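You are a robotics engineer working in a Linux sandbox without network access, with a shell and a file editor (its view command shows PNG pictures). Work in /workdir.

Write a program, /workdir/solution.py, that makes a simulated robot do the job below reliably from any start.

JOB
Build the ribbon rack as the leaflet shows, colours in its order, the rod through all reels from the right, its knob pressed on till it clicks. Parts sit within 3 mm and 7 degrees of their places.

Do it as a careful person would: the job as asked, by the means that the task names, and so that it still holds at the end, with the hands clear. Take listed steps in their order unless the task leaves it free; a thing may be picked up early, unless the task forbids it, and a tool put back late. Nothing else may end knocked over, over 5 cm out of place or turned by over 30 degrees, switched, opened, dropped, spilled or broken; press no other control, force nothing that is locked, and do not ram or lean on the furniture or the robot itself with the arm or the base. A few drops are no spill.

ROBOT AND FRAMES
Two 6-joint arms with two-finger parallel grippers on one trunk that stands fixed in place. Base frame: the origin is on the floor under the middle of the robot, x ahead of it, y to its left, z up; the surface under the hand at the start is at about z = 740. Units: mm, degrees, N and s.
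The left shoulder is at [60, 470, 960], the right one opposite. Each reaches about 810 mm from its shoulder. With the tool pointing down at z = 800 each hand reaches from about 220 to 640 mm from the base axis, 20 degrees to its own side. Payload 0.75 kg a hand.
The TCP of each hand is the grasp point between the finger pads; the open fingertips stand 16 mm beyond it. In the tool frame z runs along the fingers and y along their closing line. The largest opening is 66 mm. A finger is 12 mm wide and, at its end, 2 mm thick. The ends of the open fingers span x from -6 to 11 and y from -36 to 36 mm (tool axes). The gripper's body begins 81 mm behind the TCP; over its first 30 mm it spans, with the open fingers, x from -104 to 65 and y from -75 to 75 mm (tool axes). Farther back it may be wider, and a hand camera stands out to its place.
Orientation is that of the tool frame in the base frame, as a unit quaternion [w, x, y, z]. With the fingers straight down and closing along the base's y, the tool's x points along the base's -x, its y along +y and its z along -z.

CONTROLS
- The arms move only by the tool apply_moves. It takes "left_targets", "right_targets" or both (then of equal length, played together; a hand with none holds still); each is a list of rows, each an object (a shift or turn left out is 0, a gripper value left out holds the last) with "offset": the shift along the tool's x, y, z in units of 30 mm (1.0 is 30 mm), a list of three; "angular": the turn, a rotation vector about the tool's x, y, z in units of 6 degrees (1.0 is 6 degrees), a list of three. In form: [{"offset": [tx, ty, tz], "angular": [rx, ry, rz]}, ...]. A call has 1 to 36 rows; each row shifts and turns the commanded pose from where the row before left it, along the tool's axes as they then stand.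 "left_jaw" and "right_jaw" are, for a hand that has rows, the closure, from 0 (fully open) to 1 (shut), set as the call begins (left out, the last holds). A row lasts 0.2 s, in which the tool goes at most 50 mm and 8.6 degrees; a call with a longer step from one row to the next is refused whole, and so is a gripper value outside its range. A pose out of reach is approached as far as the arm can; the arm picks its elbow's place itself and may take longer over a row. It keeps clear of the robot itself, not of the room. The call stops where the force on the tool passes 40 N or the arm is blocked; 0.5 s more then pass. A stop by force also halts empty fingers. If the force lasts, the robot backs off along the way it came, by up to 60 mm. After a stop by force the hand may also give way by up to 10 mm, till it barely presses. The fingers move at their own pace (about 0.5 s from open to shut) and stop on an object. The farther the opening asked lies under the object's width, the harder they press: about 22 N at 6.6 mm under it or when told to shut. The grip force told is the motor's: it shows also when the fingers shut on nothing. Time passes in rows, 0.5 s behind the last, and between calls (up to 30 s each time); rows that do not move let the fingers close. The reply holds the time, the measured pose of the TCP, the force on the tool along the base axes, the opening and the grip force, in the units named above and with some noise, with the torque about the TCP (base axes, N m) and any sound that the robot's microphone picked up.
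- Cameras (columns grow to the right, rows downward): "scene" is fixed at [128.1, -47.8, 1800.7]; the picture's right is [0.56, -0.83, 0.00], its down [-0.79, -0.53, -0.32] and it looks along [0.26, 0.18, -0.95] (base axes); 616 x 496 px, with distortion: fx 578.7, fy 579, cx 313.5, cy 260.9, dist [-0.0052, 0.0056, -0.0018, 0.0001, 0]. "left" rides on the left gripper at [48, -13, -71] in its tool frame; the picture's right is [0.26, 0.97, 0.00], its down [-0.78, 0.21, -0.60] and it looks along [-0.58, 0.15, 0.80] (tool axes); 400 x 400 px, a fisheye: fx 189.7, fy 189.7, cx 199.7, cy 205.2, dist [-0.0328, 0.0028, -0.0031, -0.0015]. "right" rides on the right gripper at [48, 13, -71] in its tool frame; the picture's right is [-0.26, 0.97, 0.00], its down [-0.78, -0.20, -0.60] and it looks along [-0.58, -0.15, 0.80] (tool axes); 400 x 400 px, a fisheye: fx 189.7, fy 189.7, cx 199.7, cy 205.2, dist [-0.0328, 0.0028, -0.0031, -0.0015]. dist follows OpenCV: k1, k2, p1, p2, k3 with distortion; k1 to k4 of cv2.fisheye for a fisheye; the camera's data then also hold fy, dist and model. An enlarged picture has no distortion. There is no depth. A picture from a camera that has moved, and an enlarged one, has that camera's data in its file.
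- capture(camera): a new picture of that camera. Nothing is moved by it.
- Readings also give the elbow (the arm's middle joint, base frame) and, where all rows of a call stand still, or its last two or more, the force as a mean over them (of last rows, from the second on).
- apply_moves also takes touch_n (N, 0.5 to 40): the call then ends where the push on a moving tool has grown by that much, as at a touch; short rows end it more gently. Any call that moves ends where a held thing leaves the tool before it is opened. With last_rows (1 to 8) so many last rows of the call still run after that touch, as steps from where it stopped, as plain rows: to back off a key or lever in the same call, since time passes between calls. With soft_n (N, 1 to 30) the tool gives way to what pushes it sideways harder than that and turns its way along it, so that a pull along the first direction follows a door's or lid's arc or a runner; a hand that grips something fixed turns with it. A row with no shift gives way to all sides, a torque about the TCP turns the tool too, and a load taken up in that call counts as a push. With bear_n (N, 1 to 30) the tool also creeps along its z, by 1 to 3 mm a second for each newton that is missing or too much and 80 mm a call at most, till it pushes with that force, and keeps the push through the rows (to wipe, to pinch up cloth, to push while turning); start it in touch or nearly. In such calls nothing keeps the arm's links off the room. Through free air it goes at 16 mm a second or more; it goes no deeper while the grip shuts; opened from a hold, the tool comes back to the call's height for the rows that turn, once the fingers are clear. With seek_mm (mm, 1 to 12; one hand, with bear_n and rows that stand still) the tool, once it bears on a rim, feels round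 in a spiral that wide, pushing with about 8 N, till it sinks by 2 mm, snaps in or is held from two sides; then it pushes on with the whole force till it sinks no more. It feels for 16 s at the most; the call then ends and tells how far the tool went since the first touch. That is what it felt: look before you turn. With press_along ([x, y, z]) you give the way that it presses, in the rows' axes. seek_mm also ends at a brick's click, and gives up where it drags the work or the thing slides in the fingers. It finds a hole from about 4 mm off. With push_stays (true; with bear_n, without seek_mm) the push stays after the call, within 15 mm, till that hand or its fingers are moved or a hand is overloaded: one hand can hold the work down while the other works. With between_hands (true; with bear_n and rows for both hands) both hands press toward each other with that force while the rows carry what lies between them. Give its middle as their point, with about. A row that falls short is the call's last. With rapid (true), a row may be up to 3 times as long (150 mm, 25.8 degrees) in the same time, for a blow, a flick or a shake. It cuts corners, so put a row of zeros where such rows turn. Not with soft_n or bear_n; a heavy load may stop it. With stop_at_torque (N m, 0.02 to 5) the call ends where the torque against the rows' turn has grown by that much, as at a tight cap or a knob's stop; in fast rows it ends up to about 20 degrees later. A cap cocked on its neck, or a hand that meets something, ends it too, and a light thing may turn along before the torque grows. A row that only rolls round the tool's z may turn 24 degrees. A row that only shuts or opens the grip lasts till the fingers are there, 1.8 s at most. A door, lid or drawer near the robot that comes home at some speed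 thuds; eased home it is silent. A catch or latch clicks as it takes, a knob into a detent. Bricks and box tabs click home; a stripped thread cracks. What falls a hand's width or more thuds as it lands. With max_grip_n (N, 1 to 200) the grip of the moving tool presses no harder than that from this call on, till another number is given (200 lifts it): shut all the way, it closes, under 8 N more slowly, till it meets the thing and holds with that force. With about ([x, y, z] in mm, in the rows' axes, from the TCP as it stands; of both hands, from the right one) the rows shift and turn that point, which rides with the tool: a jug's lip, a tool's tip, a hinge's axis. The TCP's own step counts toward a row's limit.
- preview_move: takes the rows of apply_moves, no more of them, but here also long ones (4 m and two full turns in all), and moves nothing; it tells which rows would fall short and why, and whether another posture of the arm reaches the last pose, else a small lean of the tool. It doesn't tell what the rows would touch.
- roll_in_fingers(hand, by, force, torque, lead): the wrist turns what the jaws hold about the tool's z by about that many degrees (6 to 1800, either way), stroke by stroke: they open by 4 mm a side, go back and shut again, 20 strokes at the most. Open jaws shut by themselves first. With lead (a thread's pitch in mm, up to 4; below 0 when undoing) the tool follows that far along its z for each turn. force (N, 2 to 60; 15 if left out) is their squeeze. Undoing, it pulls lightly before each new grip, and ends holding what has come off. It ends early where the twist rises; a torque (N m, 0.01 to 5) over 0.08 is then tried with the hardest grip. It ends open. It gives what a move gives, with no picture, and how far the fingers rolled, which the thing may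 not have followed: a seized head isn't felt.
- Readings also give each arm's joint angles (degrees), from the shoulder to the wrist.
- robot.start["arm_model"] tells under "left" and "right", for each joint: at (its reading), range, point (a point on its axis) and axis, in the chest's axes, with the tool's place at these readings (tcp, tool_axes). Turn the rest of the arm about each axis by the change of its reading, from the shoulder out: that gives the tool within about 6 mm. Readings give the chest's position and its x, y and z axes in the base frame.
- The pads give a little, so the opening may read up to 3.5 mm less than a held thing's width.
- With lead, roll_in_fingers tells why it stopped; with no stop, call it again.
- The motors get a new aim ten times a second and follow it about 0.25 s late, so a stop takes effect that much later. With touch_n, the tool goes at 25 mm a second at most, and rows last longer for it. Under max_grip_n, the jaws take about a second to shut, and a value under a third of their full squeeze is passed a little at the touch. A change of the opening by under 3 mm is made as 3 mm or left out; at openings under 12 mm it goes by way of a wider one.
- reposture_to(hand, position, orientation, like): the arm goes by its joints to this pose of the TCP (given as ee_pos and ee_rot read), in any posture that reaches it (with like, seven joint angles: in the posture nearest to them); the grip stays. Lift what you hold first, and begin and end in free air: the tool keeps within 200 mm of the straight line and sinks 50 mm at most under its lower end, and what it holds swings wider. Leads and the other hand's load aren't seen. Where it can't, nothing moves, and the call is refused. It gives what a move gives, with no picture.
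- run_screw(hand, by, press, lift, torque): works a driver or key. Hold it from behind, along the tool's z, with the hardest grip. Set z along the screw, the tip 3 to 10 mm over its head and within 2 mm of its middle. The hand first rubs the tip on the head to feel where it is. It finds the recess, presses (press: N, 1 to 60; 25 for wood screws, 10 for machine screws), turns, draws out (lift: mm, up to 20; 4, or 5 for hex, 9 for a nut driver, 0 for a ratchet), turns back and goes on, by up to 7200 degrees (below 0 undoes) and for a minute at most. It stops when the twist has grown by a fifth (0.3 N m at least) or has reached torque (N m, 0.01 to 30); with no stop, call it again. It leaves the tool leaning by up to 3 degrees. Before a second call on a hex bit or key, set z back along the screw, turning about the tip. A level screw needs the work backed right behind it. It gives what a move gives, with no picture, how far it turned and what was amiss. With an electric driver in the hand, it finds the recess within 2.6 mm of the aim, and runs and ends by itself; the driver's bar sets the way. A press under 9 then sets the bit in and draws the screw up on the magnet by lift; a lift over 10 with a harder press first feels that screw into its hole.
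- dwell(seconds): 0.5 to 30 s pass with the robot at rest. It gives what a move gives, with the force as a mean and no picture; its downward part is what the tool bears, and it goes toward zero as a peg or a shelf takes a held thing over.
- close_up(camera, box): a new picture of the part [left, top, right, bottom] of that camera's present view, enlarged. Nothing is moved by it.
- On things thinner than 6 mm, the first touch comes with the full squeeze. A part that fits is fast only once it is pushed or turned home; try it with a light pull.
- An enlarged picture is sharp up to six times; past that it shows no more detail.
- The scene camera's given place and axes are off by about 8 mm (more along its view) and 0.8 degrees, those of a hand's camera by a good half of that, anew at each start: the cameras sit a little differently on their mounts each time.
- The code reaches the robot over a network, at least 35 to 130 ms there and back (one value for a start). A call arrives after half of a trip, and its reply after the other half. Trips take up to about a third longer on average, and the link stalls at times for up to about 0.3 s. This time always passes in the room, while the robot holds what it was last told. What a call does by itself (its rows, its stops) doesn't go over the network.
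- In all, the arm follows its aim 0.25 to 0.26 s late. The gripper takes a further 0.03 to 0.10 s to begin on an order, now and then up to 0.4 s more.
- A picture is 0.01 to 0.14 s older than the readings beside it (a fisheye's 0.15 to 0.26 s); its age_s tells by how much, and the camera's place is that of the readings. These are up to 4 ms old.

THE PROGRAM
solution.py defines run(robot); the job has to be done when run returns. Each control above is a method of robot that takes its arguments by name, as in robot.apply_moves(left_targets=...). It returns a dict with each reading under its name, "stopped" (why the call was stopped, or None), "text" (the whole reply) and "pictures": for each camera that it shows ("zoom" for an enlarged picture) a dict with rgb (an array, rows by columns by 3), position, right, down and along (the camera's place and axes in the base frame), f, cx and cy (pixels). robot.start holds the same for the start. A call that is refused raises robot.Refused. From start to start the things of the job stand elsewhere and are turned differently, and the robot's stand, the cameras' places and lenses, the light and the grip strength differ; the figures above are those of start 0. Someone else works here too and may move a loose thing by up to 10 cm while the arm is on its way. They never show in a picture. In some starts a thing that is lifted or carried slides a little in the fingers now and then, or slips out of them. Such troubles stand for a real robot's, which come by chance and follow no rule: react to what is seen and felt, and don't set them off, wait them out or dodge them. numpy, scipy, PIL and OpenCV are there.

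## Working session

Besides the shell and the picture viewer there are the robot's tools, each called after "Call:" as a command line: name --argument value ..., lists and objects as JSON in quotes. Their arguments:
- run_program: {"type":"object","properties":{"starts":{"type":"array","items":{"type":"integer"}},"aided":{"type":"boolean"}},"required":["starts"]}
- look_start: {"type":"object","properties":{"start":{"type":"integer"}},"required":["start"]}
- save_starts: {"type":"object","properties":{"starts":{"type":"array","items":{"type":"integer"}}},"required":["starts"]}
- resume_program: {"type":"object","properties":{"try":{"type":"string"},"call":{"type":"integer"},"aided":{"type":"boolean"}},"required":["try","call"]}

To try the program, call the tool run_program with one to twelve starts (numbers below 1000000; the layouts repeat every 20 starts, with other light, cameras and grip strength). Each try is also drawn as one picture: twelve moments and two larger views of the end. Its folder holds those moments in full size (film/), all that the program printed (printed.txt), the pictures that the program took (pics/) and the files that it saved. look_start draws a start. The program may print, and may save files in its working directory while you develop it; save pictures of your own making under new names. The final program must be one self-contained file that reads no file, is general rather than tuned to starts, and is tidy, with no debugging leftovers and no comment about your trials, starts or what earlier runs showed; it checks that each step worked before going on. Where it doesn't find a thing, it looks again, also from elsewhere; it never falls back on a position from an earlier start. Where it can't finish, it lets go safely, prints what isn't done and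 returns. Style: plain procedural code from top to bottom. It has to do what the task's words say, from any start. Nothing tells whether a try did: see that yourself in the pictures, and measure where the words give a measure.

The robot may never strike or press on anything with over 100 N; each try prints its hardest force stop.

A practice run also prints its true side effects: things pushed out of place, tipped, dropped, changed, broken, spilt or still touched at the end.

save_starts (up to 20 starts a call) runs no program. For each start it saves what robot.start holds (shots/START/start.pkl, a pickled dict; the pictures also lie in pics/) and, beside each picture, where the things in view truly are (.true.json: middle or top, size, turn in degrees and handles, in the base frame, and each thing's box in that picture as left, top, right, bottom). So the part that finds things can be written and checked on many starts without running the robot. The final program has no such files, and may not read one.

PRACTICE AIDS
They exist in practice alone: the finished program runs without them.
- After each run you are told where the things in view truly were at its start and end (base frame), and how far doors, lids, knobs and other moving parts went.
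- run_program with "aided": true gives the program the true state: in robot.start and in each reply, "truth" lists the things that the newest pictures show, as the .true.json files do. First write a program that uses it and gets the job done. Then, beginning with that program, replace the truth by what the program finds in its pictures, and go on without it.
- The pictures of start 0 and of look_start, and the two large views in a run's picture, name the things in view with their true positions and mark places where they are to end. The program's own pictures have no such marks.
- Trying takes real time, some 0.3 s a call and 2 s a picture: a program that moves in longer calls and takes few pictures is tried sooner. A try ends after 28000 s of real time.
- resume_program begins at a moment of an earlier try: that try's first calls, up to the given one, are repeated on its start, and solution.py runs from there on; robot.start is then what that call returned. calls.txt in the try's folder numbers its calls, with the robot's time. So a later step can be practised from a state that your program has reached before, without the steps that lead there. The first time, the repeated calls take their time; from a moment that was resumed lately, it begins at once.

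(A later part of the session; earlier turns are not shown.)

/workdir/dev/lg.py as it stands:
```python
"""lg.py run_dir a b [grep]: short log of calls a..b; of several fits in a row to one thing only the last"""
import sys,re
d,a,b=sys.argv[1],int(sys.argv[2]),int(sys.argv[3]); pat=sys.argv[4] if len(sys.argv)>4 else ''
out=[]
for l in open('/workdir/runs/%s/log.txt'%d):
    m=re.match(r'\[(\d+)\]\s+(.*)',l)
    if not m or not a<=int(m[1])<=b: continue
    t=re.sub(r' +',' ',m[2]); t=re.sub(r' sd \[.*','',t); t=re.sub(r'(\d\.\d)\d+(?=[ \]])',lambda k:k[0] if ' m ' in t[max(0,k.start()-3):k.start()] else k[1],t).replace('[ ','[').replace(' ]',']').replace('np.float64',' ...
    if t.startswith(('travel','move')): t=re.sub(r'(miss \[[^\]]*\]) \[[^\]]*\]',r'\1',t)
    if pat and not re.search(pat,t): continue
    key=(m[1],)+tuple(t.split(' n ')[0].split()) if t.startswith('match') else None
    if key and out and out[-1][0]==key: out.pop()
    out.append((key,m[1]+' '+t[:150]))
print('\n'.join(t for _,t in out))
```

```bash
cd /workdir/dev; cat src/move.py src/grip.py
```

```text
# ---------------------------------------------------------------- moving
# The joints sag under their load and stick until the command leads them by their friction, so
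# each command carries that lead.

class Trouble(Exception):
    """A step did not go as planned."""


def lead_of(hand, q):
    """The lead (radians) that each joint needs against its load, and against its friction."""
    T, points, axes = chain(hand, q)
    weights = [(2, (points[1] + points[2]) / 2, 7.8), (4, (points[2] + points[3]) / 2, 7.8),
               (6, points[3] + 80 * T[:3, 2], 6.9)]
    load = sum(np.sum(np.cross(at - points, -EZ * newtons) * axes, axis=1) * (np.arange(6) < last)
               for last, at, newtons in weights) / 1000
    sag = -load * [0, 0.162, 0.14, 0.8, 0.45, 0]
    friction = np.array([0.06, 0.1, 0.1, 0.16, 0.16, 0.16]) + np.abs(load) * [0, 0.095, 0.11, 0, 0, 0]
    return np.radians(sag), np.radians(friction)


def reading_for(w, hand, T):
    """The joint readings at which the tool truly has the pose T."""
    return joints_for(hand, T @ inv(w["value"][hand]))[0] - w["value"][hand + " joints"]


def room_at(hand, T):
    """How many mm of reach are left at a tool pose; below 0 where it is out of reach."""
    q, left = joints_for(hand, T)
    inside = np.degrees(np.minimum(q - JOINT_RANGE[:, 0], JOINT_RANGE[:, 1] - q)) - [6, 3, 8, 8, 6, 12]
    return min(left - 3, 3 * inside[[0, 1, 3, 4, 5]].min(), 3 * (np.degrees(q[4]) - 15), 3 * (168 - np.degrees(q[2])))


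def rows_through(w, hand, aims):
    rows = []
    for T in aims:
        d = six(inv(w["aim"][hand]) @ T)
        n = int(max(np.linalg.norm(d[:3]) / 48, np.degrees(np.linalg.norm(d[3:])) / 8.3)) + 1
        start = w["aim"][hand]
        for k in range(1, n + 1):
            step = six(inv(w["aim"][hand]) @ start @ small(d * k / n))
            rows.append({"offset": (step[:3] / 30).tolist(), "angular": (np.degrees(step[3:]) / 6).tolist()})
            w["aim"][hand] = w["aim"][hand] @ small(step)
    return rows


def anchor(w, hand):
    """Commands the pose that the hand has, so that the commanded pose is known again."""
    q = w["joints"][hand] + lead_of(hand, w["joints"][hand])[0]
    T = chain(hand, q)[0]
    try:
        take_reply(w, w["robot"].reposture_to(hand=hand, position=T[:3, 3].tolist(), orientation=to_quat(T[:3, :3]),
                                              like=w["reply"][hand + "_joint angles"]))
    except w["robot"].Refused:
        T = w["read"][hand]
    w["aim"][hand] = T


def command(w, joints, **options):
    """Plays lists of commanded joint angles, one list for each hand that moves."""
    rows = {hand: rows_through(w, hand, [chain(hand, q)[0] for q in qs]) for hand, qs in joints.items()}
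    count = max(len(r) for r in rows.values())
    for first in range(0, count, 36):
        targets = {hand + "_targets": (r + [{"offset": [0, 0, 0]}] * count)[first:min(first + 36, count)]
                   for hand, r in rows.items()}
        take_reply(w, w["robot"].apply_moves(**targets, **options))
        why = w["reply"]["stopped"]
        if why:
            for hand in joints:
                anchor(w, hand)
            raise Trouble(why)


def commanded(w, hand):
    return joints_for(hand, w["aim"][hand])[0]


def led(w, hand, path):
    """Commands that take the joints along a path of readings."""
    last, result = w["joints"][hand], []
    sag, friction = lead_of(hand, last)
    strain = np.clip((commanded(w, hand) - last - sag) / friction, -1, 1)
    for q in path:
        sag, friction = lead_of(hand, q)
        strain = np.clip(strain + (q - last) / np.radians(0.06), -1, 1)
        result.append(q + sag + strain * friction)
        last = q
    return result


def glide(hand, start, goal, stride):
    """Tool poses from one to another. In a wide swing the wrist goes straight and its joints turn evenly."""
    qa, qb = joints_for(hand, start)[0], joints_for(hand, goal)[0]
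    twist = rotvec(start[:3, :3].T @ goal[:3, :3])
    swing = max(np.abs(qb - qa)[3:].max(), np.linalg.norm(twist))
    n = int(max(np.linalg.norm(goal[:3, 3] - start[:3, 3]) / stride, np.degrees(swing) / 7.5)) + 1
    poses = []
    for s in np.arange(1, n + 1) / n:
        T = pose(start[:3, 3] + s * (goal[:3, 3] - start[:3, 3]), start[:3, :3] @ rot(s * twist))
        if swing > 0.8:
            T[:3, :3] = chain(hand, qa + s * (qb - qa))[0][:3, :3]
            T[:2, 3] += HAND * (T[:2, 2] - start[:2, 2] - s * (goal[:2, 2] - start[:2, 2]))
        poses.append(T)
    return poses


def track(hand, start, goals, stride):
    """Tool poses, one a row, through the goals, with a pause at each."""
    poses = []
    for goal in goals:
        poses += glide(hand, poses[-1] if poses else start, goal, stride) + [goal]
    return poses


def jaw_option(hand, width):
    return {} if width is None else {hand + "_jaw": float(np.clip(1 - width / 66, 0, 1))}


def follow(w, hand, poses, width=None):
    if min(room_at(hand, T) for T in poses) < min(-4, room_at(hand, where(w, hand))):
        raise Trouble("a place is out of the %s hand's reach" % hand)
    command(w, {hand: led(w, hand, [reading_for(w, hand, T) for T in poses])}, **jaw_option(hand, width))


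def move(w, hand, goals, speed=60.0, width=None):
    follow(w, hand, track(hand, where(w, hand), goals, 0.2 * speed), width)


def set_jaw(w, hand, width):
    command(w, {hand: [commanded(w, hand)] * 4}, **jaw_option(hand, width))


def raised(T, mm):
    return shift(z=mm) @ T


def drawn_in(hand, T):
    """The pose, moved level towards the shoulder as far as its reach asks for."""
    inward = unit((SHOULDER[hand] - T[:3, 3] + HAND * T[:3, 2]) * [1, 1, 0])
    while -150 < joints_for(hand, T)[1] < 8:
        T = pose(2 * inward) @ T
    return T


def lifted(hand, T, mm):
    """The pose raised by so many mm, or by as many as the arm allows."""
    poses = (drawn_in(hand, raised(T, z)) for z in np.linspace(mm, 0, 12))
    return next((U for U in poses if room_at(hand, U) > 0), T)


def travel(w, hand, goal, width=None, margin=16.0):
    """Goes to a pose in free air, no higher than the things on the way ask for."""
    start, others = where(w, hand), in_the_way(w, hand)
    wide = max(opening(w, hand), width or 0)

    def free(T):
        bodies = load_of(w, hand, T, wide)
        return min(gap(bodies, others, margin), over_table(bodies))

    limits, best = (free(start) - 1.5, free(goal) - 1.5), (-np.inf, None)
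    for rise in (0, 12, 25, 40, 55, 70, 90, 115, 145):
        level = max(start[2, 3], goal[2, 3]) + rise
        vias = [lifted(hand, T, level - T[2, 3]) for T in (start, goal)]
        poses = track(hand, start, [T for T, end in zip(vias, (start, goal)) if T[2, 3] > end[2, 3] + 1] + [goal], 30)
        worst = min(room_at(hand, T) for T in poses) - min(0, room_at(hand, start))
        for a, b in zip([start] + poses, poses):
            for T in glide(hand, a, b, 10):
                need = min(limit + 0.5 * np.linalg.norm(T[:2, 3] - end[:2, 3]) for limit, end in zip(limits, (start, goal)))
                worst = min(worst, free(T) - min(need, margin - 1))
            if worst < best[0]:
                break
        if worst > best[0]:
            best = (worst, poses)
        if worst >= 0:
            break
    if best[0] < -8:
        raise Trouble("the %s hand has no free way" % hand)
    follow(w, hand, best[1], width)


def miss(w, hand, goal, point):
    """How far a point of the tool is from where it is at the goal (mm), and the turn left (radians)."""
    here = where(w, hand)
    return apply(goal, point) - apply(here, point), rotvec(goal[:3, :3] @ here[:3, :3].T)


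def settle(w, hand, goal, frame, limits, point=PINCH, degrees=1.2, tries=8):
    """Works a point of the tool to within limits (mm along a frame's axes) of its goal, in small steps
    of as few joints as will do. The wrist, which moves in jumps, is left alone while it can be."""
    scale = frame[:3, :3].T / np.array(limits, float)[:, None]
    for left in range(tries, -1, -1):
        off, twist = miss(w, hand, goal, point)
        turned = np.degrees(np.linalg.norm(twist)) > degrees
        if np.abs(scale @ off).max() < 1 and not turned:
            return True
        if not left or np.linalg.norm(w["reply"][hand + "_force"]) > 24:
            return False
        q = w["joints"][hand]
        T, points, axes = chain(hand, q)
        levers = np.cross(axes, apply(T, point) - points)
        step = np.zeros(6)
        if turned:
            step = reading_for(w, hand, goal) - q
            step[np.abs(step) < np.radians([0.04, 0.1, 0.1, 0.25, 0.25, 0.25])] = 0
        else:
            for group in ([0], [2], [0, 2], [1], [0, 1], [1, 2], [0, 1, 2]):
                A = scale @ levers[group].T
                amounts = np.linalg.solve(A.T @ A + 2e3 * np.eye(len(group)), A.T @ scale @ off)
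                if np.abs(scale @ off - A @ amounts).max() < 0.7 or len(group) == 3:
                    step[group] = amounts
                    break
        sag, friction = lead_of(hand, q)
        aim, way = commanded(w, hand), np.sign(step)
        strain = np.maximum(way * (aim - q - sag), 0.7 * friction)
        command(w, {hand: [np.where(way != 0, q + sag + way * strain + 0.75 * step, aim)] * 2})


# ---------------------------------------------------------------- gripping
# A grip is the tool's pose in the frame of a thing. A span is the thing's thickness between the
# fingers, and how far they open to take it.

SPANS = {"base": (42, 58), "end": (9, 25), "divider": (4, 20), "reel": (55, 66), "rod": (24, 42), "knob": (24, 44),
         "bar": (12, 25)}
EDGEWISE = {"end": (7.5, 14.5), "divider": (60, 66)}
SHAFT = (8, 22)
GRIP_SLIP = spread_of([0.8, 0.2, 0.8], [0.6, 2.5, 0.6])
ROLLS = [turn(EX, a) for a in range(0, 360, 10)]
FLIPS = [shift(), turn(EZ, 180)]
SYMMETRY = {"end": [shift()], "divider": FLIPS, "rod": ROLLS, "knob": ROLLS,
            "reel": [F @ R for F in FLIPS for R in ROLLS], "bar": [F @ R for F in FLIPS for R in ROLLS[::9]]}


def tool_turn(yaw, tilt):
    """The tool pointing down and then tipped towards yaw; the camera is on the side it is tipped away from."""
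    return turn(EZ, yaw) @ turn(EY, 180 - tilt)


def grip_at(point, yaw, tilt):
    return shift(*point) @ tool_turn(yaw, tilt) @ shift(*-PINCH)


def span(name, grip):
    kind = kind_of(name)
    if kind == "rod" and apply(grip, PINCH)[0] < -12:
        return SHAFT
    return EDGEWISE[kind] if kind in EDGEWISE and abs(grip[0, 1]) < 0.7 else SPANS[kind]


def above(T, mm):
    """A tool pose backed off from what lies between its fingers, as nearly upwards as they allow."""
    up = EZ - T[2, 1] * T[:3, 1]
    return pose(mm * unit(up - (1 - np.linalg.norm(up)) * T[:3, 2])) @ T


def lost(w, name):
    """Notes that a thing has to be looked for, and returns the trouble to raise."""
    forget(w, name)
    w["lost"].append(name)
    return Trouble("the %s is not where it was" % name)


def look(w, hand, points, names, margin=0.08):
    """Takes a picture of some points and tells which of the things named it shows."""
    view = snap(w, hand, points, margin)
    return [observe(w, hand, view, name) for name in names]


def expect(w, hand, points, names, margin=0.08):
    """Takes a picture that has to show the last thing named; the first, which bears the others, may have slid.
    Else the first that it lacks is lost."""
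    view = snap(w, hand, points, margin)
    for least in (0.35, 0.45):
        seen = [observe(w, hand, view, name, least) for name in names]
        if seen[-1]:
            return view
        jostle(w, names[0], 6, 2)
    raise lost(w, names[seen.index(False)])


def blocking(w, hand, T):
    """The share of the table that an arm hides from the scene camera."""
    joints = np.vstack([chain(hand, joints_for(hand, T)[0])[1][1:4], T[:3, 3]])
    eye = where(w, "scene camera")[:3, 3]
    arm, rays = np.linspace(joints[:-1], joints[1:], 6).reshape(-1, 3) - eye, WORKTOP[::37] - eye
    return np.mean(np.linalg.norm(np.cross(rays[:, None], arm), axis=2).min(axis=1) < 75 * np.linalg.norm(rays, axis=1))


def park(w, hand):
    """Takes a hand out of the way, unless it holds the rod."""
    outer, inner = (shift(x, y * SIDE[hand], 1060) @ tool_turn(yaw * SIDE[hand], 0) for x, y, yaw in ((215, 530, 20), (110, 270, -70)))
    goal = inner if blocking(w, hand, inner) < blocking(w, hand, outer) - 0.12 else outer
    if held(w, hand) != "rod" and np.linalg.norm((where(w, hand) - goal)[:3, 3]) > 60:
        travel(w, hand, goal, None if held(w, hand) else 66)


def stand_clear(w):
    for hand in SIDE:
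        park(w, hand)


def viewpoints(w, hand, point, distance=125, also=()):
    """Free tool poses from which a hand's camera sees a point, the plainest postures first."""
    others = in_the_way(w, hand) + list(also)
    poses = [shift(*point) @ tool_turn(yaw, tilt) @ shift(-15, 0, -distance)
             for yaw in range(-180, 180, 20) for tilt in (-20, 0, 20, 40)]
    poses = [T for T in poses if min(room_at(hand, T), room_at(hand, raised(T, 30))) > 8 and gap(load_of(w, hand, T, 66), others) >= 30]
    return sorted(poses, key=lambda T: np.abs(joints_for(hand, T)[0] - [0, 0, 0, 0, 1.2, 0])[3:].sum())


def watch(w, hand, point, direction, also=(), distances=(135, 170)):
    """Takes a hand's camera to where it sees a point most nearly along a direction."""
    poses = [T for distance in distances for T in viewpoints(w, hand, point, distance, also)]
    if not poses:
        raise Trouble("the %s hand has no place to look from" % hand)
    travel(w, hand, max(poses, key=lambda T: unit(point - apply(T, w["mount"][hand][:3, 3])) @ unit(direction)), 66)


def calibrate(w, hand):
    """Learns a hand's errors from its own fingers and from a large thing seen in several postures."""
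    for name in ("base", "stand", "rest", "cradle"):
        poses, used = viewpoints(w, hand, where(w, name)[:3, 3] + 15 * EZ) if name in w["things"] else [], []
        if len(poses) > 5:
            break
    else:
        raise Trouble("the %s hand has nothing to take its bearings from" % hand)
    fingers = False
    for _ in range(4):
        wrists = [joints_for(hand, T)[0][3:] * [1.5, 2, 0.7] for T in poses]
        k = int(np.argmax([min((np.linalg.norm(q - u) for u in used), default=0) for q in wrists]))
        travel(w, hand, poses[k], 66, margin=30)
        used.append(wrists[k])
        tips = apply(where(w, hand), box_corners((0, 10), (-36, 36), (-15, 16)))
        fingers = fingers or observe(w, hand, snap(w, hand, tips, 0.08), hand, 0.62 - 0.06 * len(used))
        expect(w, hand, corners_of(w, name), [name], 0.12)
    if not fingers:
        raise Trouble("the %s camera does not show the fingers" % hand)
    w["calibrated"].append(hand)


def ready(w, hand):
    """Gets the other hand out of the way. Tells whether this hand's errors were learnt before; if not, learns them."""
    park(w, other_hand(hand))
    if hand in w["calibrated"]:
        return True
    calibrate(w, hand)
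    return False


def firm(w, hand, thickness):
    return max(1.0, thickness - 6) < opening(w, hand) < thickness + 4


def check_grip(w, hand):
    name = held(w, hand)
    if name and not firm(w, hand, span(name, inv(w["value"][name]))[0]):
        hang(w, name, None, where(w, name), spread_of(5, 5))
        lost(w, name)
        raise Trouble("the %s has slipped out of the fingers" % name)


def slip_of(w, name):
    """How a thing may shift between the fingers, in the thing's own frame."""
    A = seen_from(shift(*-PINCH) @ w["value"][name])
    return A @ GRIP_SLIP @ A.T


def see_held(w, camera, view, name):
    """Finds how a thing now sits in the fingers."""
    for size, least in ((0.5, 0.35 if kind_of(name) == "divider" else 0.45), (8, 0.35), (40, 0.4)):
        loosen(w, name, size * slip_of(w, name))
        if observe(w, camera, view, name, least):
            return
    raise Trouble("the camera does not show the %s in the fingers" % name)


def grasp(w, hand, name, grip, limits=(1.5, 1.2, 1.5), twin=np.eye(4)):
    """Closes a hand on a thing. The twin is the turn, one that leaves the thing looking the same,
    in whose frame the grip is given."""
    thickness, width = span(name, grip)
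    names = [w["parent"][name], name] if w["parent"][name] else [name]

    def goal():
        T = where(w, name) @ twin @ grip
        return raised(T, max(0, -over_table(gripper(T, width)[:4])))

    planned = gap(gripper(goal(), width), standing(w, (name,)), 2)
    travel(w, hand, above(goal(), 45), width)
    expect(w, hand, corners_of(w, name), names, 0.2)
    if gap(gripper(goal(), width), standing(w, (name,))) < planned - 3:
        raise Trouble("the %s needs another grip where it is now" % name)
    move(w, hand, [above(goal(), mm) for mm in (33, 0)])
    if miss(w, hand, goal(), PINCH)[0][2] < -6:
        raise lost(w, name)
    expect(w, hand, corners_of(w, name), names, 0.2)
    settle(w, hand, goal(), where(w, hand), limits)
    set_jaw(w, hand, 0)
    if not firm(w, hand, thickness):
        raise lost(w, name)
    hang(w, name, hand, between(w, hand, name) @ twin, spread_of(0.5, 0.5))


def release(w, hand, T=None):
    """Lets a thing go, on the table at the pose T or else in the rack."""
    name = held(w, hand)
    width = span(name, inv(w["value"][name]))[1]
    if T is None:
        hang(w, name, "base", between(w, "base", name), spread_of(1.5, 1.5))
    else:
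        leave_at(w, name, T, 4, 3)
    set_jaw(w, hand, width)


def jostle(w, name, mm=1.0, degrees=0.6):
    """Allows for a thing having slid on the table."""
    loosen(w, name, upright_spread(where(w, name), mm, 0.02, 0.01, degrees))


def carrying(w, hand, T):
    """The tool pose at which the thing in a hand has the pose T."""
    return T @ inv(w["value"][held(w, hand)])


def leeway(hand, T):
    """How many mm a hand has to spare at a pose: in its reach, and before it or its sight meets the robot itself."""
    room = room_at(hand, T)
    return room if room < 0 else min(room, 3 * gap(gripper(T, 42), ROBOT, 20) - 30, 15 + gap([(SIGHT, T)], ROBOT, 15))


def ease(hand, T, width, others):
    """How well a hand gets to a pose among other things: 23 at best, below 0 where it is cramped."""
    if T[2, 2] > -0.45:
        return -1000.0
    room = min(room_at(hand, T), room_at(hand, above(T, 45)))
    if room < 0:
        return room - 100
    bodies = gripper(T, width)
    return min(room / 2, 8) + 3 * min(gap(bodies, others, 5), over_table(bodies[:4]) + 2, over_table(bodies[4:]) - 1) - 2 * abs(T[2, 1])


def easiest(hand, name, T, grip, others):
    """The ease of a grip on a thing at the pose T, and the twin that gives it."""
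    width = span(name, grip)[1]
    return max(((ease(hand, T @ S @ grip, width, others), S) for S in SYMMETRY[kind_of(name)]), key=lambda option: option[0])
```

```bash
cd /workdir/dev; python3 lg.py 031_start134 190 300 | cut -c1-220 | head -120
```

```text
190 match left stand n 230 m 0.66 odd 3.3 chg [0.4 0.3 0.8 0.2 -0.1 0.0]
190 match left divider 1 n 132 m 0.70 odd 1.0 chg [-0.0 0.3 -0.1 -0.0 0.1 -0.0]
190 settle left True 0 from [-0.0 -0.7 -0.8] [0.1 -0.3 0.2] to [-0.0 -0.7 -0.8] [0.1 -0.3 0.2]
191 jaw left 0 3.0 20.5
192 move left at [496.1 197.8 845.9] miss [1.2 0.2 1.1] F [-0.6, 0.4, -2.2] w 3.0
193 STOPPED stopped in row 16 (left hand): the held thing left the tool; the commanded pose is now the measured one
194 PRINT Trouble while setting in the divider 1: stopped in row 16 (left hand): the held thing left the tool; the commanded pose is now the measured one
194 REGROUP False
195 PRINT Trouble while setting in the divider 1: the divider 1 has slipped out of the fingers
195 REGROUP False
197 move left at [396.1 -2.1 909.9] miss [-0.0 1. 1.3] F [0.4, 0.0, -2.2] w 9.9
198 FIND divider 1
199 travel left at [215.5 529.9 1060.3] miss [-0.4 0.1 -0.2] room 76 w 66.0 4.4s
200 match scene stand n 753 m 0.70 odd 0.3 chg [0.0 0.0 0.0 0. -0.0 -0.0]
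200 match scene base n 792 m 0.62 odd 0.5 chg [-0.5 0.1 -0. 0. 0. -0.0]
200 match scene rest n 315 m 0.67 odd 1.6 chg [0.0 0.2 0.0 0.0 -0.0 -0.]
200 likely 81 22472 [(0.53, [592.0, 19.0, 742.0], 179), (0.53, [597.0, 19.0, 749.0], 179), (0.53, [596.0, 23.0, 750.0], -168)] 9.3s
200 likely 1520 177 [(0.6, [586.0, 26.0, 751.0], 116), (0.59, [586.0, 19.0, 749.0], -127), (0.58, [591.0, 26.0, 751.0], 116)] 21.7s
200 likely 1520 177 [(0.1, [505.0, 196.0, 799.0], 31), (0.1, [528.0, 195.0, 783.0], 58), (0.09, [500.0, 196.0, 797.0], 31)] 20.2s
200 likely 1520 177 [(0.06, [436.0, 310.0, 770.0], -26), (0.06, [417.0, 311.0, 804.0], 0), (0.06, [431.0, 307.0, 765.0], -69)] 9.9s
200 likely 1520 177 [(0.09, [516.0, 195.0, 774.0], 0), (0.09, [526.0, 188.0, 760.0], -127), (0.09, [521.0, 188.0, 760.0], -127)] 12.6s
201 match scene divider 1 n 180 m 0.73 odd 1.0 chg [0.2 -1.3 -3.3 -6.7 -0.0 -0.0]
202 match scene divider 1 n 180 m 0.72 odd 0.3 chg [0.2 0.0 -0.1 -0.0 -0.0 -0.0]
203 travel left at [548.2 75.9 863.2] miss [-0.0 0.3 0.4] room 18 w 66.0 4.1s
204 match left stand None
204 match left divider 1 n 121 m 0.85 odd 0.9 chg [-0.2 0.0 -1.7 -0.0 0.0 0.4]
205 travel left at [459.6 16.4 878.9] miss [1.2 0.5 2.8] room 69 w 66.0 3.3s
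206 match left stand n 16 m 0.54 odd 1.0 chg [-0.9 -1.1 -0.4 -0.1 0.1 0.1]
206 match left divider 1 n 156 m 0.79 odd 0.9 chg [1.8 -0.2 -0.1 0.3 0.4 -0.7]
206 FOUND divider 1 [595.7 20.5 740.2] yaw 53.1 up [-1. -0.0 -0.0]
207 TRUE divider 1 (([6.3, -0.7, -2.]), [553.0, 18.0, 742.0], 50.0, 90)
207 STEP setting in the divider 1
207 SHIFT none 0.7s
207 DRAG divider 1 right [556.0 11.6 759.9] tool z [0.2 0.5 -0.8] way [-59.3 -177.2 -0.] 10 15.1s
208 travel left at [215.5 530.5 1059.3] miss [-0.4 -0.5 0.7] room 76 w 66.0 8.6s
209 travel right at [556.8 10.6 804.9] miss [-0.7 0.9 0.0] room 15 w 30.0 4.7s
210 match right divider 1 n 157 m 0.70 odd 3.4 chg [-2.1 -0.1 -0.0 -0.1 -0.0 0.5]
211 move right at [556.9 10.9 773.] miss [-0.8 0.6 -0.2] F [-4.8, -3.6, 1.2] w 0.0
211 settle right True 0 from [-0.8 0.6 -0.2] [-0.0 0.1 -0.1] to [-0.8 0.6 -0.2] [-0.0 0.1 -0.1]
211 PRINT Trouble while setting in the divider 1: a place is out of the right hand's reach
211 REGROUP True
214 move right at [556.4 11.8 821.6] miss [0.3 -0.3 1.7] F [1.0, 0.4, -2.6] w 9.9
214 FIND divider 1
215 travel right at [215.7 -530. 1060.1] miss [-0.7 0.0 -0.1] room 76 w 65.7 4.7s
216 match scene stand n 753 m 0.69 odd 0.5 chg [0.0 0.1 0.0 0. -0.0 -0.0]
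216 match scene base n 718 m 0.64 odd 0.1 chg [-0.0 0.0 0.0 0. -0.0 -0.0]
216 match scene rest n 315 m 0.67 odd 1.4 chg [0.0 0.1 0.0 0.0 -0.0 -0.0]
216 likely 81 22472 [(0.54, [592.0, 14.0, 742.0], 179), (0.53, [597.0, 19.0, 750.0], 179), (0.53, [596.0, 23.0, 751.0], -168)] 9.0s
216 likely 1520 177 [(0.59, [586.0, 26.0, 751.0], 116), (0.59, [591.0, 26.0, 751.0], 116), (0.58, [586.0, 19.0, 749.0], -127)] 27.3s
216 likely 1520 177 [(0.1, [528.0, 195.0, 783.0], 58), (0.1, [522.0, 196.0, 778.0], 116), (0.1, [514.0, 204.0, 769.0], 175)] 19.8s
216 likely 1520 177 [(0.06, [436.0, 310.0, 770.0], -26), (0.06, [436.0, 307.0, 765.0], -69), (0.06, [431.0, 307.0, 765.0], -69)] 17.6s
216 likely 1520 177 [(0.09, [526.0, 188.0, 761.0], -127), (0.09, [521.0, 188.0, 761.0], -127), (0.09, [520.0, 190.0, 777.0], 0)] 26.5s
217 match scene divider 1 n 180 m 0.74 odd 15.7 chg [18.3 -10.5 -3.6 -20.4 0.2 0.1]
218 match scene divider 1 n 180 m 0.74 odd 0.3 chg [0.6 0.1 -0.3 -0.0 0.1 -0.0]
219 travel left at [462.6 16.6 876.8] miss [0.1 -0.5 0.3] room 68 w 66.0 6.2s
220 match left stand n 19 m 0.56 odd 0.3 chg [-0.3 -0.5 -0.2 -0.0 0.0 0.0]
220 match left divider 1 n 141 m 0.80 odd 2.3 chg [-4.3 -0.9 1. -0.2 0.0 -0.0]
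221 travel left at [551.4 76.3 859.2] miss [-1.3 -0.8 -0.2] room 17 w 66.0 4.9s
222 match left stand None
222 match left divider 1 n 121 m 0.85 odd 0.3 chg [-0.5 -0.3 -0.3 0.0 -0.2 0.3]
222 FOUND divider 1 [596.2 20.4 742.] yaw -59.7 up [-1. 0.0 -0.]
223 TRUE divider 1 (([6.8, -1. , -0.1]), [553.0, 18.0, 742.0], 50.0, 90)
223 STEP setting in the divider 1
223 SHIFT none 0.7s
223 DRAG divider 1 left [556.5 22.6 761.8] tool z [0.2 -0.5 -0.8] way [-19.8 -57.0 -0.] 4 1.5s
224 travel left at [556.8 23.3 805.9] miss [-0.2 -0.7 0.9] room 34 w 30.0 7.3s
225 match left divider 1 n 168 m 0.77 odd 1.0 chg [-0.4 -0.4 1.0 -0.0 -0.0 -0.4]
226 move left at [556.6 23. 773.5] miss [-0.3 -0.3 0.7] F [-3.8, 2.3, 1.3] w 0.0
226 settle left True 0 from [-0.3 -0.3 0.7] [0.0 -0.1 -0.0] to [-0.3 -0.3 0.7] [0.0 -0.1 -0.0]
226 PRINT Trouble while setting in the divider 1: a place is out of the left hand's reach
226 REGROUP False
228 move left at [556.3 21.9 823.3] miss [0.6 0.5 0.7] F [0.1, 0.7, -2.1] w 9.9
229 FIND divider 1
230 travel left at [215.7 530.7 1060.1] miss [-0.6 -0.6 -0.0] room 76 w 66.0 7.2s
231 match scene stand n 753 m 0.69 odd 0.3 chg [0.0 0.0 0.0 0. -0.0 -0.0]
231 match scene base n 716 m 0.63 odd 0.1 chg [-0.0 -0.0 0.0 -0. -0.0 0.0]
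231 match scene rest n 315 m 0.67 odd 1.2 chg [0. 0.1 0.0 0.0 -0.0 -0.0]
231 likely 81 22472 [(0.53, [592.0, 14.0, 742.0], 179), (0.53, [592.0, 19.0, 742.0], 179), (0.53, [591.0, 23.0, 742.0], -168)] 4.7s
231 likely 1520 177 [(0.59, [586.0, 26.0, 751.0], 116), (0.58, [591.0, 26.0, 751.0], 116), (0.58, [586.0, 19.0, 749.0], -127)] 13.0s
231 likely 1520 177 [(0.1, [528.0, 195.0, 783.0], 58), (0.1, [505.0, 196.0, 799.0], 31), (0.09, [523.0, 195.0, 783.0], 58)] 14.2s
231 likely 1520 177 [(0.06, [422.0, 311.0, 802.0], 0), (0.06, [417.0, 311.0, 804.0], 0), (0.06, [450.0, 274.0, 767.0], 31)] 17.5s
231 likely 1520 177 [(0.08, [511.0, 190.0, 773.0], 0), (0.08, [516.0, 190.0, 774.0], 0), (0.08, [504.0, 190.0, 785.0], 0)] 21.2s
232 match scene divider 1 n 180 m 0.74 odd 15.6 chg [18.2 -10.3 -3.8 -20.4 0.3 0.0]
233 match scene divider 1 n 180 m 0.74 odd 0.3 chg [0.6 0.1 -0.3 -0.0 0.1 -0.0]
234 travel left at [462.2 15.9 878.6] miss [0.6 -0.0 -1.5] room 68 w 66.0 4.8s
235 match left stand n 18 m 0.57 odd 0.1 chg [-0.2 -0.0 0.1 -0. 0.0 0.0]
235 match left divider 1 n 148 m 0.79 odd 2.4 chg [-4.4 -0.8 1.0 -0.1 0.0 0.0]
236 travel left at [549.4 75.7 857.8] miss [0.7 -0.4 1.1] room 17 w 66.0 5.4s
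237 match left stand None
237 match left divider 1 n 123 m 0.85 odd 0.3 chg [0.0 -0.5 -0.0 0.0 -0.2 0.2]
237 FOUND divider 1 [596.2 20.2 741.6] yaw -67.6 up [-1. 0.0 -0.]
238 TRUE divider 1 (([6.8, -1.1, -0.5]), [553.0, 18.0, 742.0], 50.0, 90)
238 STEP setting in the divider 1
238 SHIFT none 1.2s
238 DRAG divider 1 left [556.5 22.5 761.4] tool z [0.2 -0.5 -0.8] way [-19.8 -56.8 -0.] 4 2.4s
239 travel left at [554.4 22.1 806.8] miss [2.1 0.5 -0.3] room 34 w 30.0 4.6s
240 match left divider 1 n 169 m 0.75 odd 0.9 chg [-0.6 -0.3 0.8 -0.0 -0.0 -0.4]
241 move left at [555.6 22.9 774.4] miss [0.6 -0.3 -0.5] F [-4.0, 3.4, 1.2] w 0.0
241 settle left True 0 from [0.6 -0.3 -0.5] [0.1 -0.0 0.2] to [0.6 -0.3 -0.5] [0.1 -0.0 0.2]
241 PRINT Trouble while setting in the divider 1: a place is out of the left hand's reach
241 REGROUP False
243 move left at [555.1 23.6 823.1] miss [0.2 -0.7 1.2] F [0.3, -0.3, -3.0] w 9.9
244 FIND divider 1
245 travel left at [215.1 528.9 1060.3] miss [-0.0 1.0 -0.3] room 76 w 66.0 5.1s
246 match scene stand n 753 m 0.69 odd 0.4 chg [0.0 0.1 0.0 -0. -0.0 -0.]
246 match scene base n 716 m 0.65 odd 0.2 chg [-0.0 0.0 0.0 -0. -0.0 -0.0]
246 match scene rest n 315 m 0.68 odd 1.7 chg [0. 0.2 0.0 0.0 -0.0 -0.0]
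246 likely 81 22472 [(0.57, [591.0, 23.0, 742.0], -168), (0.56, [596.0, 23.0, 751.0], -168), (0.53, [597.0, 19.0, 750.0], 179)] 4.9s
246 likely 1520 177 [(0.59, [586.0, 26.0, 751.0], 116), (0.58, [591.0, 26.0, 751.0], 116), (0.58, [586.0, 19.0, 749.0], -127)] 12.0s
246 likely 1520 177 [(0.1, [500.0, 196.0, 797.0], 31), (0.09, [505.0, 196.0, 799.0], 31), (0.09, [529.0, 217.0, 776.0], 153)] 6.6s
246 likely 1520 177 [(0.06, [422.0, 311.0, 802.0], 0), (0.06, [436.0, 307.0, 765.0], -69), (0.06, [417.0, 311.0, 804.0], 0)] 8.1s
246 likely 1520 177 [(0.08, [509.0, 190.0, 786.0], 0), (0.08, [521.0, 183.0, 761.0], -127), (0.08, [509.0, 189.0, 778.0], -23)] 10.5s
247 match scene divider 1 n 180 m 0.74 odd 15.9 chg [18.4 -10.0 -4.2 -20.3 0.3 0.1]
248 match scene divider 1 n 180 m 0.75 odd 0.3 chg [0.7 0.1 -0.3 -0.0 0.1 -0.0]
249 travel left at [462.8 16.3 875.9] miss [0.3 -0.7 0.8] room 67 w 66.0 5.3s
250 match left stand n 16 m 0.56 odd 0.0 chg [-0.1 0.0 0.2 0.0 0.0 0.0]
250 match left divider 1 n 141 m 0.78 odd 3.0 chg [-4.9 -0.9 1.1 -0.2 0.0 0.0]
251 travel left at [550.9 76.5 859.1] miss [-0.4 -1.6 -0.4] room 16 w 66.0 4.1s
252 match left stand None
252 match left divider 1 n 123 m 0.85 odd 0.2 chg [0.1 -0.3 0.0 0.1 -0.2 0.3]
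```

```bash
cd /workdir/dev; python3 lg.py 031_start139 170 400 'PRINT|DRAG|SHIFT|FOUND|TRUE|STOPPED|jaw|move|settle|GRASP' | cut -c1-190 | head -130
```

```text
171 jaw left 20 20.0 0.0
172 move left at [410.9 -27.7 866.4] miss [0.8 -0.0 -0.8] F [-2.2, 4.8, -0.4] w 20.0
174 GRASP left divider 2 ease 23.0 z [0.3 -0.1 -0.9] y [0.4 0.8 0.]
177 move left at [464.9 258.7 818.6] miss [0.3 0.3 0.5] F [-0.6, 0.8, 1.7] w 20.0
178 settle left True 0 from [-0.7 0.7 -0.5] [0.0 -0.0 0.2] to [-0.7 0.7 -0.5] [0.0 -0.0 0.2]
179 jaw left 0 3.0 26.5
180 move left at [464.7 259.1 847.] miss [0.4 -0.6 1.4] F [-1.2, 0.3, -1.9] w 3.0
184 PRINT Trouble while setting in the divider 2: injected drop
185 PRINT Trouble while setting in the divider 2: the divider 2 has slipped out of the fingers
195 FOUND divider 2 [598.9 -28.8 769.4] yaw -105.4 up [-0.0 1. 0.]
196 TRUE divider 2 (([-6.4, -2.1, -0.6]), [570.0, -17.0, 770.0], -105.0, 90)
197 SHIFT none 2.6s
197 DRAG divider 2 left [560.3 -13.3 817.3] tool z [0.2 -0.5 -0.8] way [-43.6 -0.9 -0.] 3 3.1s
200 move left at [559.8 -13.2 827.9] miss [0.5 -0.3 1.6] F [-1.3, 1.7, 1.3] w 0.0
200 settle left True 0 from [0.5 -0.3 1.6] [-0.3 -0.1 -0.2] to [0.5 -0.3 1.6] [-0.3 -0.1 -0.2]
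201 move left at [516.7 -14.1 802.6] miss [0.0 -0.3 1.9] F [4.8, -5.2, -2.7] w 0.0
201 PRINT Trouble while setting in the divider 2: the divider 2 is not where it was
203 move left at [517.7 -14.3 851.5] miss [-0.7 -0.2 1.4] F [0.6, -0.6, -2.2] w 9.9
212 FOUND divider 2 [590.8 -61.2 742.5] yaw 16.0 up [-1. -0. -0.]
213 TRUE divider 2 (([-6.7, -2.6, 0.4]), [562.0, -50.0, 742.0], 131.0, 90)
214 SHIFT none 3.0s
214 DRAG divider 2 right [552.9 -53.4 762.2] tool z [0.3 0.1 -0.9] way [-35.2 -7.4 -0.] 3 4.1s
217 move right at [554.3 -51.4 778.2] miss [-0.8 -1.6 -3.6] F [-2.3, -1.4, 0.5] w 0.0
221 settle right True 4 from [-0.8 -1.6 -3.6] [-0.5 0.3 -0.1] to [1.1 1.1 0.8] [0.1 -0.0 0.1]
222 move right at [526.6 -62. 759.5] miss [-8.5 1.4 -9.8] F [5.6, 3.6, 1.6] w 0.0
222 PRINT Trouble while setting in the divider 2: the divider 2 is not where it was
225 move right at [525.3 -62.4 809.3] miss [0.3 -0.2 0.4] F [1.0, 0.9, -2.0] w 9.9
233 FOUND divider 2 [570.7 -73.4 748.2] yaw -16.5 up [-1. 0. -0.0]
234 TRUE divider 2 (([-5.2, -5.7, 5.6]), [540.0, -61.0, 742.0], 172.0, 90)
235 SHIFT none 11.6s
235 DRAG divider 2 right [532.5 -65.8 767.5] tool z [0.3 -0.1 -0.9] way [5.1 -33.3 -0.] 3 4.2s
238 move right at [534.5 -63.6 780.4] miss [-1.8 -1.6 -1.4] F [0.0, -0.5, 0.1] w 0.0
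238 settle right True 0 from [-1.8 -1.6 -1.4] [-0.5 0.2 0.0] to [-1.8 -1.6 -1.4] [-0.5 0.2 0.0]
239 move right at [533.8 -85.8 764.4] miss [3.9 -12.8 -10.4] F [4.5, 5.8, 3.1] w 0.0
239 PRINT Trouble while setting in the divider 2: the divider 2 is not where it was
242 move right at [533.4 -86.1 815.4] miss [0.1 -1.2 0.8] F [1.4, 2.9, -1.8] w 9.9
250 FOUND divider 2 [574. -89.9 744.8] yaw -44.0 up [-1. 0.0 -0.0]
251 TRUE divider 2 (([-7. , -4.6, 2.5]), [545.0, -79.0, 742.0], 172.0, 90)
252 SHIFT none 7.4s
252 DRAG divider 2 right [535.5 -83.5 764.3] tool z [0.3 0. -0.9] way [-18.0 23.5 -0.] 2 1.4s
255 move right at [537.4 -81.9 776.7] miss [-1.4 -0.8 -0.7] F [-3.1, -4.4, 0.9] w 0.0
255 settle right True 0 from [-1.4 -0.8 -0.7] [0.2 -0.0 0.0] to [-1.4 -0.8 -0.7] [0.2 -0.0 0.0]
256 move right at [535.8 -68.6 763.8] miss [-18.0 9.2 -12.8] F [-2.0, -5.0, 7.1] w 0.0
256 PRINT Trouble while setting in the divider 2: the divider 2 is not where it was
259 move right at [536.8 -68.1 816.3] miss [-1.0 -1.0 -0.6] F [1.7, 2.8, -1.4] w 9.9
267 FOUND divider 2 [574.5 -88.1 745.2] yaw -28.4 up [-1. 0. -0.0]
268 TRUE divider 2 (([-5.5, -3.7, 2.9]), [544.0, -78.0, 742.0], 172.0, 90)
269 SHIFT none 13.8s
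269 DRAG divider 2 right [536.1 -80.8 764.8] tool z [0.3 -0.1 -0.9] way [-18.4 -18.2 -0.] 2 3.6s
272 move right at [535. -80.6 775.9] miss [1.3 0.0 0.7] F [0.5, 0.2, 0.7] w 0.0
272 settle right True 0 from [1.3 0.0 0.7] [0.0 -0.0 -0.1] to [1.3 0.0 0.7] [0.0 -0.0 -0.1]
273 move right at [520.6 -93.4 761.9] miss [-3.0 -5.5 -10.2] F [5.2, 5.4, 3.0] w 0.0
273 PRINT Trouble while setting in the divider 2: the divider 2 is not where it was
276 move right at [518.7 -94.2 811.8] miss [0.9 -1.0 0.1] F [1.2, 1.7, -2.2] w 5.1
294 FOUND divider 2 [366. -174.4 745.2] yaw 116.8 up [-1. 0.0 -0.]
295 TRUE divider 2 (([-7.7, -0.6, 3.2]), [408.0, -161.0, 742.0], 173.0, 90)
296 SHIFT none 1.9s
296 DRAG divider 2 right [397.0 -161.6 763.1] tool z [-0. -0. -1.] way [-20.2 -18.4 -0.] 2 1.9s
300 move right at [397.5 -162.1 774.] miss [-0.0 0.3 0.3] F [0.1, 0.7, 1.3] w 0.0
300 settle right True 0 from [-0.0 0.3 0.3] [-0.0 -0.4 -0.0] to [-0.0 0.3 0.3] [-0.0 -0.4 -0.0]
301 move right at [385. -172.8 762.] miss [-8.2 -7.6 -12.7] F [4.3, 4.1, 6.8] w 0.0
301 PRINT Trouble while setting in the divider 2: the divider 2 is not where it was
304 move right at [384.6 -173.6 812.] miss [0.2 -0.3 0.3] F [-0.1, 0.6, -2.1] w 9.9
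324 FOUND divider 2 [366. -177.5 742.3] yaw 128.5 up [-1. 0.0 -0.]
325 TRUE divider 2 (([-6.8, -1.7, 0.2]), [407.0, -163.0, 742.0], -155.0, 90)
326 SHIFT none 0.7s
326 DRAG divider 2 right [397.0 -164.6 760.2] tool z [-0. -0. -1.] way [-20.2 -15.3 -0.] 2 0.6s
330 move right at [397. -165.4 772.2] miss [0.0 0.8 0.1] F [-2.5, -2.1, 1.1] w 0.0
330 settle right True 0 from [0.0 0.8 0.1] [0.0 -0.1 -0.0] to [0.0 0.8 0.1] [0.0 -0.1 -0.0]
331 move right at [386.1 -174.2 760.4] miss [-9.6 -6.0 -13.2] F [5.2, 4.6, 8.3] w 0.0
331 PRINT Trouble while setting in the divider 2: the divider 2 is not where it was
334 move right at [385.2 -174.9 811.8] miss [0.4 -0.5 -1.0] F [0.0, -0.2, -1.9] w 9.9
344 FOUND divider 2 [364.5 -180.4 741.3] yaw 30.1 up [-1. 0. 0.0]
345 TRUE divider 2 (([-6.3, -0.2, -0.5]), [405.0, -167.0, 742.0], -154.0, 90)
346 SHIFT none 0.6s
346 DRAG divider 2 right [395.4 -167.2 759.5] tool z [-0. -0. -1.] way [1.3 -32.7 -0.] 3 1.0s
350 move right at [394.4 -168.6 771.8] miss [0.9 1.5 0.2] F [-0.4, -1.5, 1.4] w 0.0
350 settle right True 0 from [0.9 1.5 0.2] [0.2 -0.3 -0.1] to [0.9 1.5 0.2] [0.2 -0.3 -0.1]
351 move right at [398.2 -185.7 760.] miss [-1.9 -14.6 -13.0] F [1.3, 5.9, 8.0] w 0.0
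351 PRINT Trouble while setting in the divider 2: the divider 2 is not where it was
354 move right at [397.4 -186.3 809.3] miss [0.9 -0.3 1.0] F [0.5, -0.1, -2.3] w 9.9
363 FOUND divider 2 [367.1 -185.1 743.3] yaw 21.4 up [-1. -0. 0.0]
364 TRUE divider 2 (([-7.9, -1.5, 1.7]), [409.0, -170.0, 742.0], -154.0, 90)
365 SHIFT none 1.1s
365 DRAG divider 2 right [397.8 -171.4 761.7] tool z [-0. -0. -1.] way [-1.0 -28.5 -0.] 2 1.2s
369 move right at [397.2 -171.8 773.4] miss [1.0 0.2 0.1] F [0.0, 0.2, 1.7] w 0.0
369 settle right True 0 from [1.0 0.2 0.1] [-0.3 -0.0 -0.1] to [1.0 0.2 0.1] [-0.3 -0.0 -0.1]
370 move right at [399. -187.2 760.9] miss [-2.2 -13.0 -12.4] F [1.9, 4.6, 7.7] w 0.0
370 PRINT Trouble while setting in the divider 2: the divider 2 is not where it was
373 move right at [398.6 -188.7 810.5] miss [0.0 0.3 0.6] F [-0.4, 0.0, -1.2] w 9.9
382 FOUND divider 2 [369.7 -189. 742.5] yaw 2.3 up [-1. -0. 0.0]
383 TRUE divider 2 (([-7.3, -1.6, 0.8]), [411.0, -174.0, 742.0], -153.0, 90)
384 SHIFT none 0.6s
384 DRAG divider 2 right [400.4 -175.6 760.8] tool z [-0. -0. -1.] way [16.3 -24.3 -0.] 2 1.0s
388 move right at [399.5 -176.9 771.5] miss [1.1 1.6 1.2] F [-2.0, -1.7, 1.6] w 0.0
388 settle right True 0 from [1.1 1.6 1.2] [0.3 -0.1 0.1] to [1.1 1.6 1.2] [0.3 -0.1 0.1]
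389 move right at [415. -184.8 760.8] miss [1.6 -15.2 -13.1] F [-0.5, 3.7, 9.0] w 0.0
389 PRINT Trouble while setting in the divider 2: the divider 2 is not where it was
392 move right at [415.9 -185.4 810.7] miss [-0.6 -0.3 0.3] F [-0.3, 0.7, -2.1] w 9.9
394 PRINT Not done: setting in the divider 2, setting in the divider 3, setting in the reel 0, setting in the reel 1, setting in the reel 2, setting in th
```

```bash
cd /workdir/dev; ls ../runs/031_start139/w_* | tr '\n' ' '; cat t_map.py; cat t_drag3.py; cat src/room.py
```

```text
../runs/031_start139/w_0.pkl ../runs/031_start139/w_101.pkl ../runs/031_start139/w_139.pkl ../runs/031_start139/w_157.pkl ../runs/031_start139/w_173.pkl ../runs/031_start139/w_184.pkl ../runs/031_start139/w_185.pkl ../runs/031_start139/w_196.pkl ../runs/031_start139/w_2.pkl ../runs/031_start139/w_201.pkl ../runs/031_start139/w_213.pkl ../runs/031_start139/w_222.pkl ../runs/031_start139/w_234.pkl ../runs/031_start139/w_239.pkl ../runs/031_start139/w_251.pkl ../runs/031_start139/w_256.pkl ../runs/031_start139/w_268.pkl ../runs/031_start139/w_273.pkl ../runs/031_start139/w_295.pkl ../runs/031_start139/w_30.pkl ../runs/031_start139/w_301.pkl ../runs/031_start139/w_325.pkl ../runs/031_start139/w_331.pkl ../runs/031_start139/w_345.pkl ../runs/031_start139/w_351.pkl ../runs/031_start139/w_364.pkl ../runs/031_start139/w_370.pkl ../runs/031_start139/w_383.pkl ../runs/031_start139/w_50.pkl ../runs/031_start139/w_78.pkl ../runs/031_start139/w_89.pkl ../runs/031_start139/w_90.pkl from lib import *
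import cv2
from PIL import Image
g=lib(*'geo shape parts fit belief room move grip find handle site steps'.split()); globals().update(g)
ims=[]
for f,name in [a.split(':') for a in sys.argv[1:]]:
    w=pickle.load(open('../runs/%s.pkl'%f,'rb')); name=name.replace('_',' ')
    im=np.full((800,1200,3),255,np.uint8); P=lambda p:np.stack([600-p[...,1],800-p[...,0]],-1).astype(np.int32)
    for p in WORKTOP[w['table'].ravel()>0]: cv2.circle(im,tuple(P(p).tolist()),3,(230,230,230),-1)
    for b,T in standing(w): cv2.polylines(im,[cv2.convexHull(P(apply(T,b['skin'])))],True,(0,0,0),1)
    T=where(w,name); others=standing(w,(name,)); spots,_=open_spots(w,name,others)
    cv2.polylines(im,[cv2.convexHull(P(apply(T,body_of(name)['skin'])))],True,(255,0,0),2)
    for g_ in any_grips(kind_of(name))[-20:-19]: cv2.circle(im,tuple(P((T@g_)[:3,3]).tolist()),4,(255,0,0),-1)
    for s in spots:
        U=pose((s-middle_of(w,name))*[1,1,0])@T
        if gap([(body_of(name),raised(U,4))],others,3)>2:
            e=max(ease(h,U@g_,span(name,g_)[1],others) for h in SIDE for g_ in any_grips(kind_of(name)))
            cv2.circle(im,tuple(P(s).tolist()),5,(0,180,0) if e>15 else (220,200,0) if e>0 else (200,100,100),-1)
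    ims.append(im)
from mont import mont
mont(ims,2,'v.png',0.7)
from lib import *
import time,glob,cv2
g=lib(*'geo shape parts fit belief room move grip find handle site steps'.split()); globals().update(g)
for f,name in [a.split(':') for a in sys.argv[1:]]:
  w=pickle.load(open('../runs/%s.pkl'%f,'rb')); name=name.replace('_',' '); print(f)
  for it in range(4):
    others=standing(w,(name,)); t=time.time()
    fitter,grips=fitting_grips(w,name)
    r=plan_shift(w,name,others,lambda T: any(easiest(fitter, name, T, grip, others)[0] > 15 for grip in grips)); print('  plan',r and (r[0],r[3][:3,3],r[3][2,:3]),'%.0fs'%(time.time()-t))
    if r: break
    try: h,U,way=plan_drag(w,name,others); way=way[-1]
    except Trouble as e: print(e); break
    print('  ',middle_of(w,name),h,U[:3,2],way,'%.0fs'%(time.time()-t))
    w['value'][name]=pose(way)@w['value'][name]


# ---------------------------------------------------------------- keeping clear of things

def hull_of(corners, step=3.5):
    """A convex body: its planes, points along its edges, and the middle and half size of its box."""
    hull = ConvexHull(corners)
    skin = [corners[hull.vertices]]
    for face, others in enumerate(hull.neighbors):
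        for other in others:
            if other > face and hull.equations[face, :3] @ hull.equations[other, :3] < 0.9999:
                a, b = corners[np.intersect1d(hull.simplices[face], hull.simplices[other])]
                skin.append(np.linspace(a, b, int(np.linalg.norm(b - a) / step) + 2)[1:-1])
    centre = (corners.min(axis=0) + corners.max(axis=0)) / 2
    return {"planes": np.unique(hull.equations.round(5), axis=0), "skin": np.vstack(skin), "centre": centre,
            "half": corners.max(axis=0) - centre}


BODIES = {kind: hull_of(shape["corners"]) for kind, shape in SHAPES.items()}
BODIES["base"] = hull_of(box_corners((-100, 100), (-58, 58), (0, BASE_TOP)))
FINGERS = [hull_of(corners) for corners in np.split(finger_shape(0)["corners"], 4)]
WRIST = [hull_of(box_corners(*sides)) for sides in (
    ((-28, 28), (-76, 76), (-108, -76)), ((28, 66), (-27, 27), (-92, -61)),
    ((-106, -28), (-25, 25), (-142, -81)), ((-38, 38), (-38, 38), (-225, -108)))]
SIGHT = hull_of(np.vstack([box_corners([48], (-13, 13), [-71]), box_corners((0, 100), (-30, 30), [60])]), 10)
ROBOT = [(hull_of(box_corners((0, 182), (-620, 620), (780, 836)), 10), np.eye(4))] + [
    (hull_of(np.vstack([ring(x, 0, 0, 85, 8) for x in (-20, 130)]), 10), shift(*at) @ turn(EY, 90)) for at in SHOULDER.values()]


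def body_of(name):
    return BODIES[kind_of(name)]


def middle_of(w, name):
    return apply(where(w, name), body_of(name)["centre"])


def gripper(T, width):
    """The bodies of a gripper, each with its pose."""
    return [(b, T @ shift(y=np.sign(b["centre"][1]) * width / 2)) for b in FINGERS] + [(b, T) for b in WRIST]


def held(w, hand):
    return next((name for name in w["things"] if w["parent"][name] == hand), None)


def load_of(w, hand, T, width=None):
    """The bodies that move with a hand."""
    name = held(w, hand)
    bodies = gripper(T, opening(w, hand) if width is None else width)
    return bodies + [(body_of(name), T @ w["value"][name])] if name else bodies


def standing(w, but=()):
    """The bodies of the robot's platform and of the things that no hand holds."""
    return ROBOT + [(body_of(name), where(w, name)) for name in w["things"] if name not in but and w["parent"][name] not in SIDE]


def other_hand(hand):
    return "right" if hand == "left" else "left"


def in_the_way(w, hand, but=()):
    other = other_hand(hand)
    return standing(w, but) + load_of(w, other, where(w, other))


def gap(movers, others, enough=30.0):
    """About the least distance between two sets of bodies; below 0 where they overlap."""
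    if not others:
        return enough
    centres = np.array([apply(T, body["centre"]) for body, T in others])
    halves = np.array([np.abs(T[:3, :3]) @ body["half"] for body, T in others])
    for a, A in movers:
        apart = (np.abs(centres - apply(A, a["centre"])) - halves - np.abs(A[:3, :3]) @ a["half"]).max(axis=1)
        for k in np.flatnonzero(apart < enough):
            b, B = others[k]
            T = inv(B) @ A
            depths = apply(T, a["skin"]) @ b["planes"][:, :3].T + b["planes"][:, 3]
            if depths.min(axis=0).max() < enough:
                back = apply(inv(T), b["skin"]) @ a["planes"][:, :3].T + a["planes"][:, 3]
                enough = min(enough, depths.max(axis=1).min(), back.max(axis=1).min())
    return enough


def over_table(movers):
    return min((body["skin"] @ T[2, :3]).min() + T[2, 3] for body, T in movers) - TABLE
```

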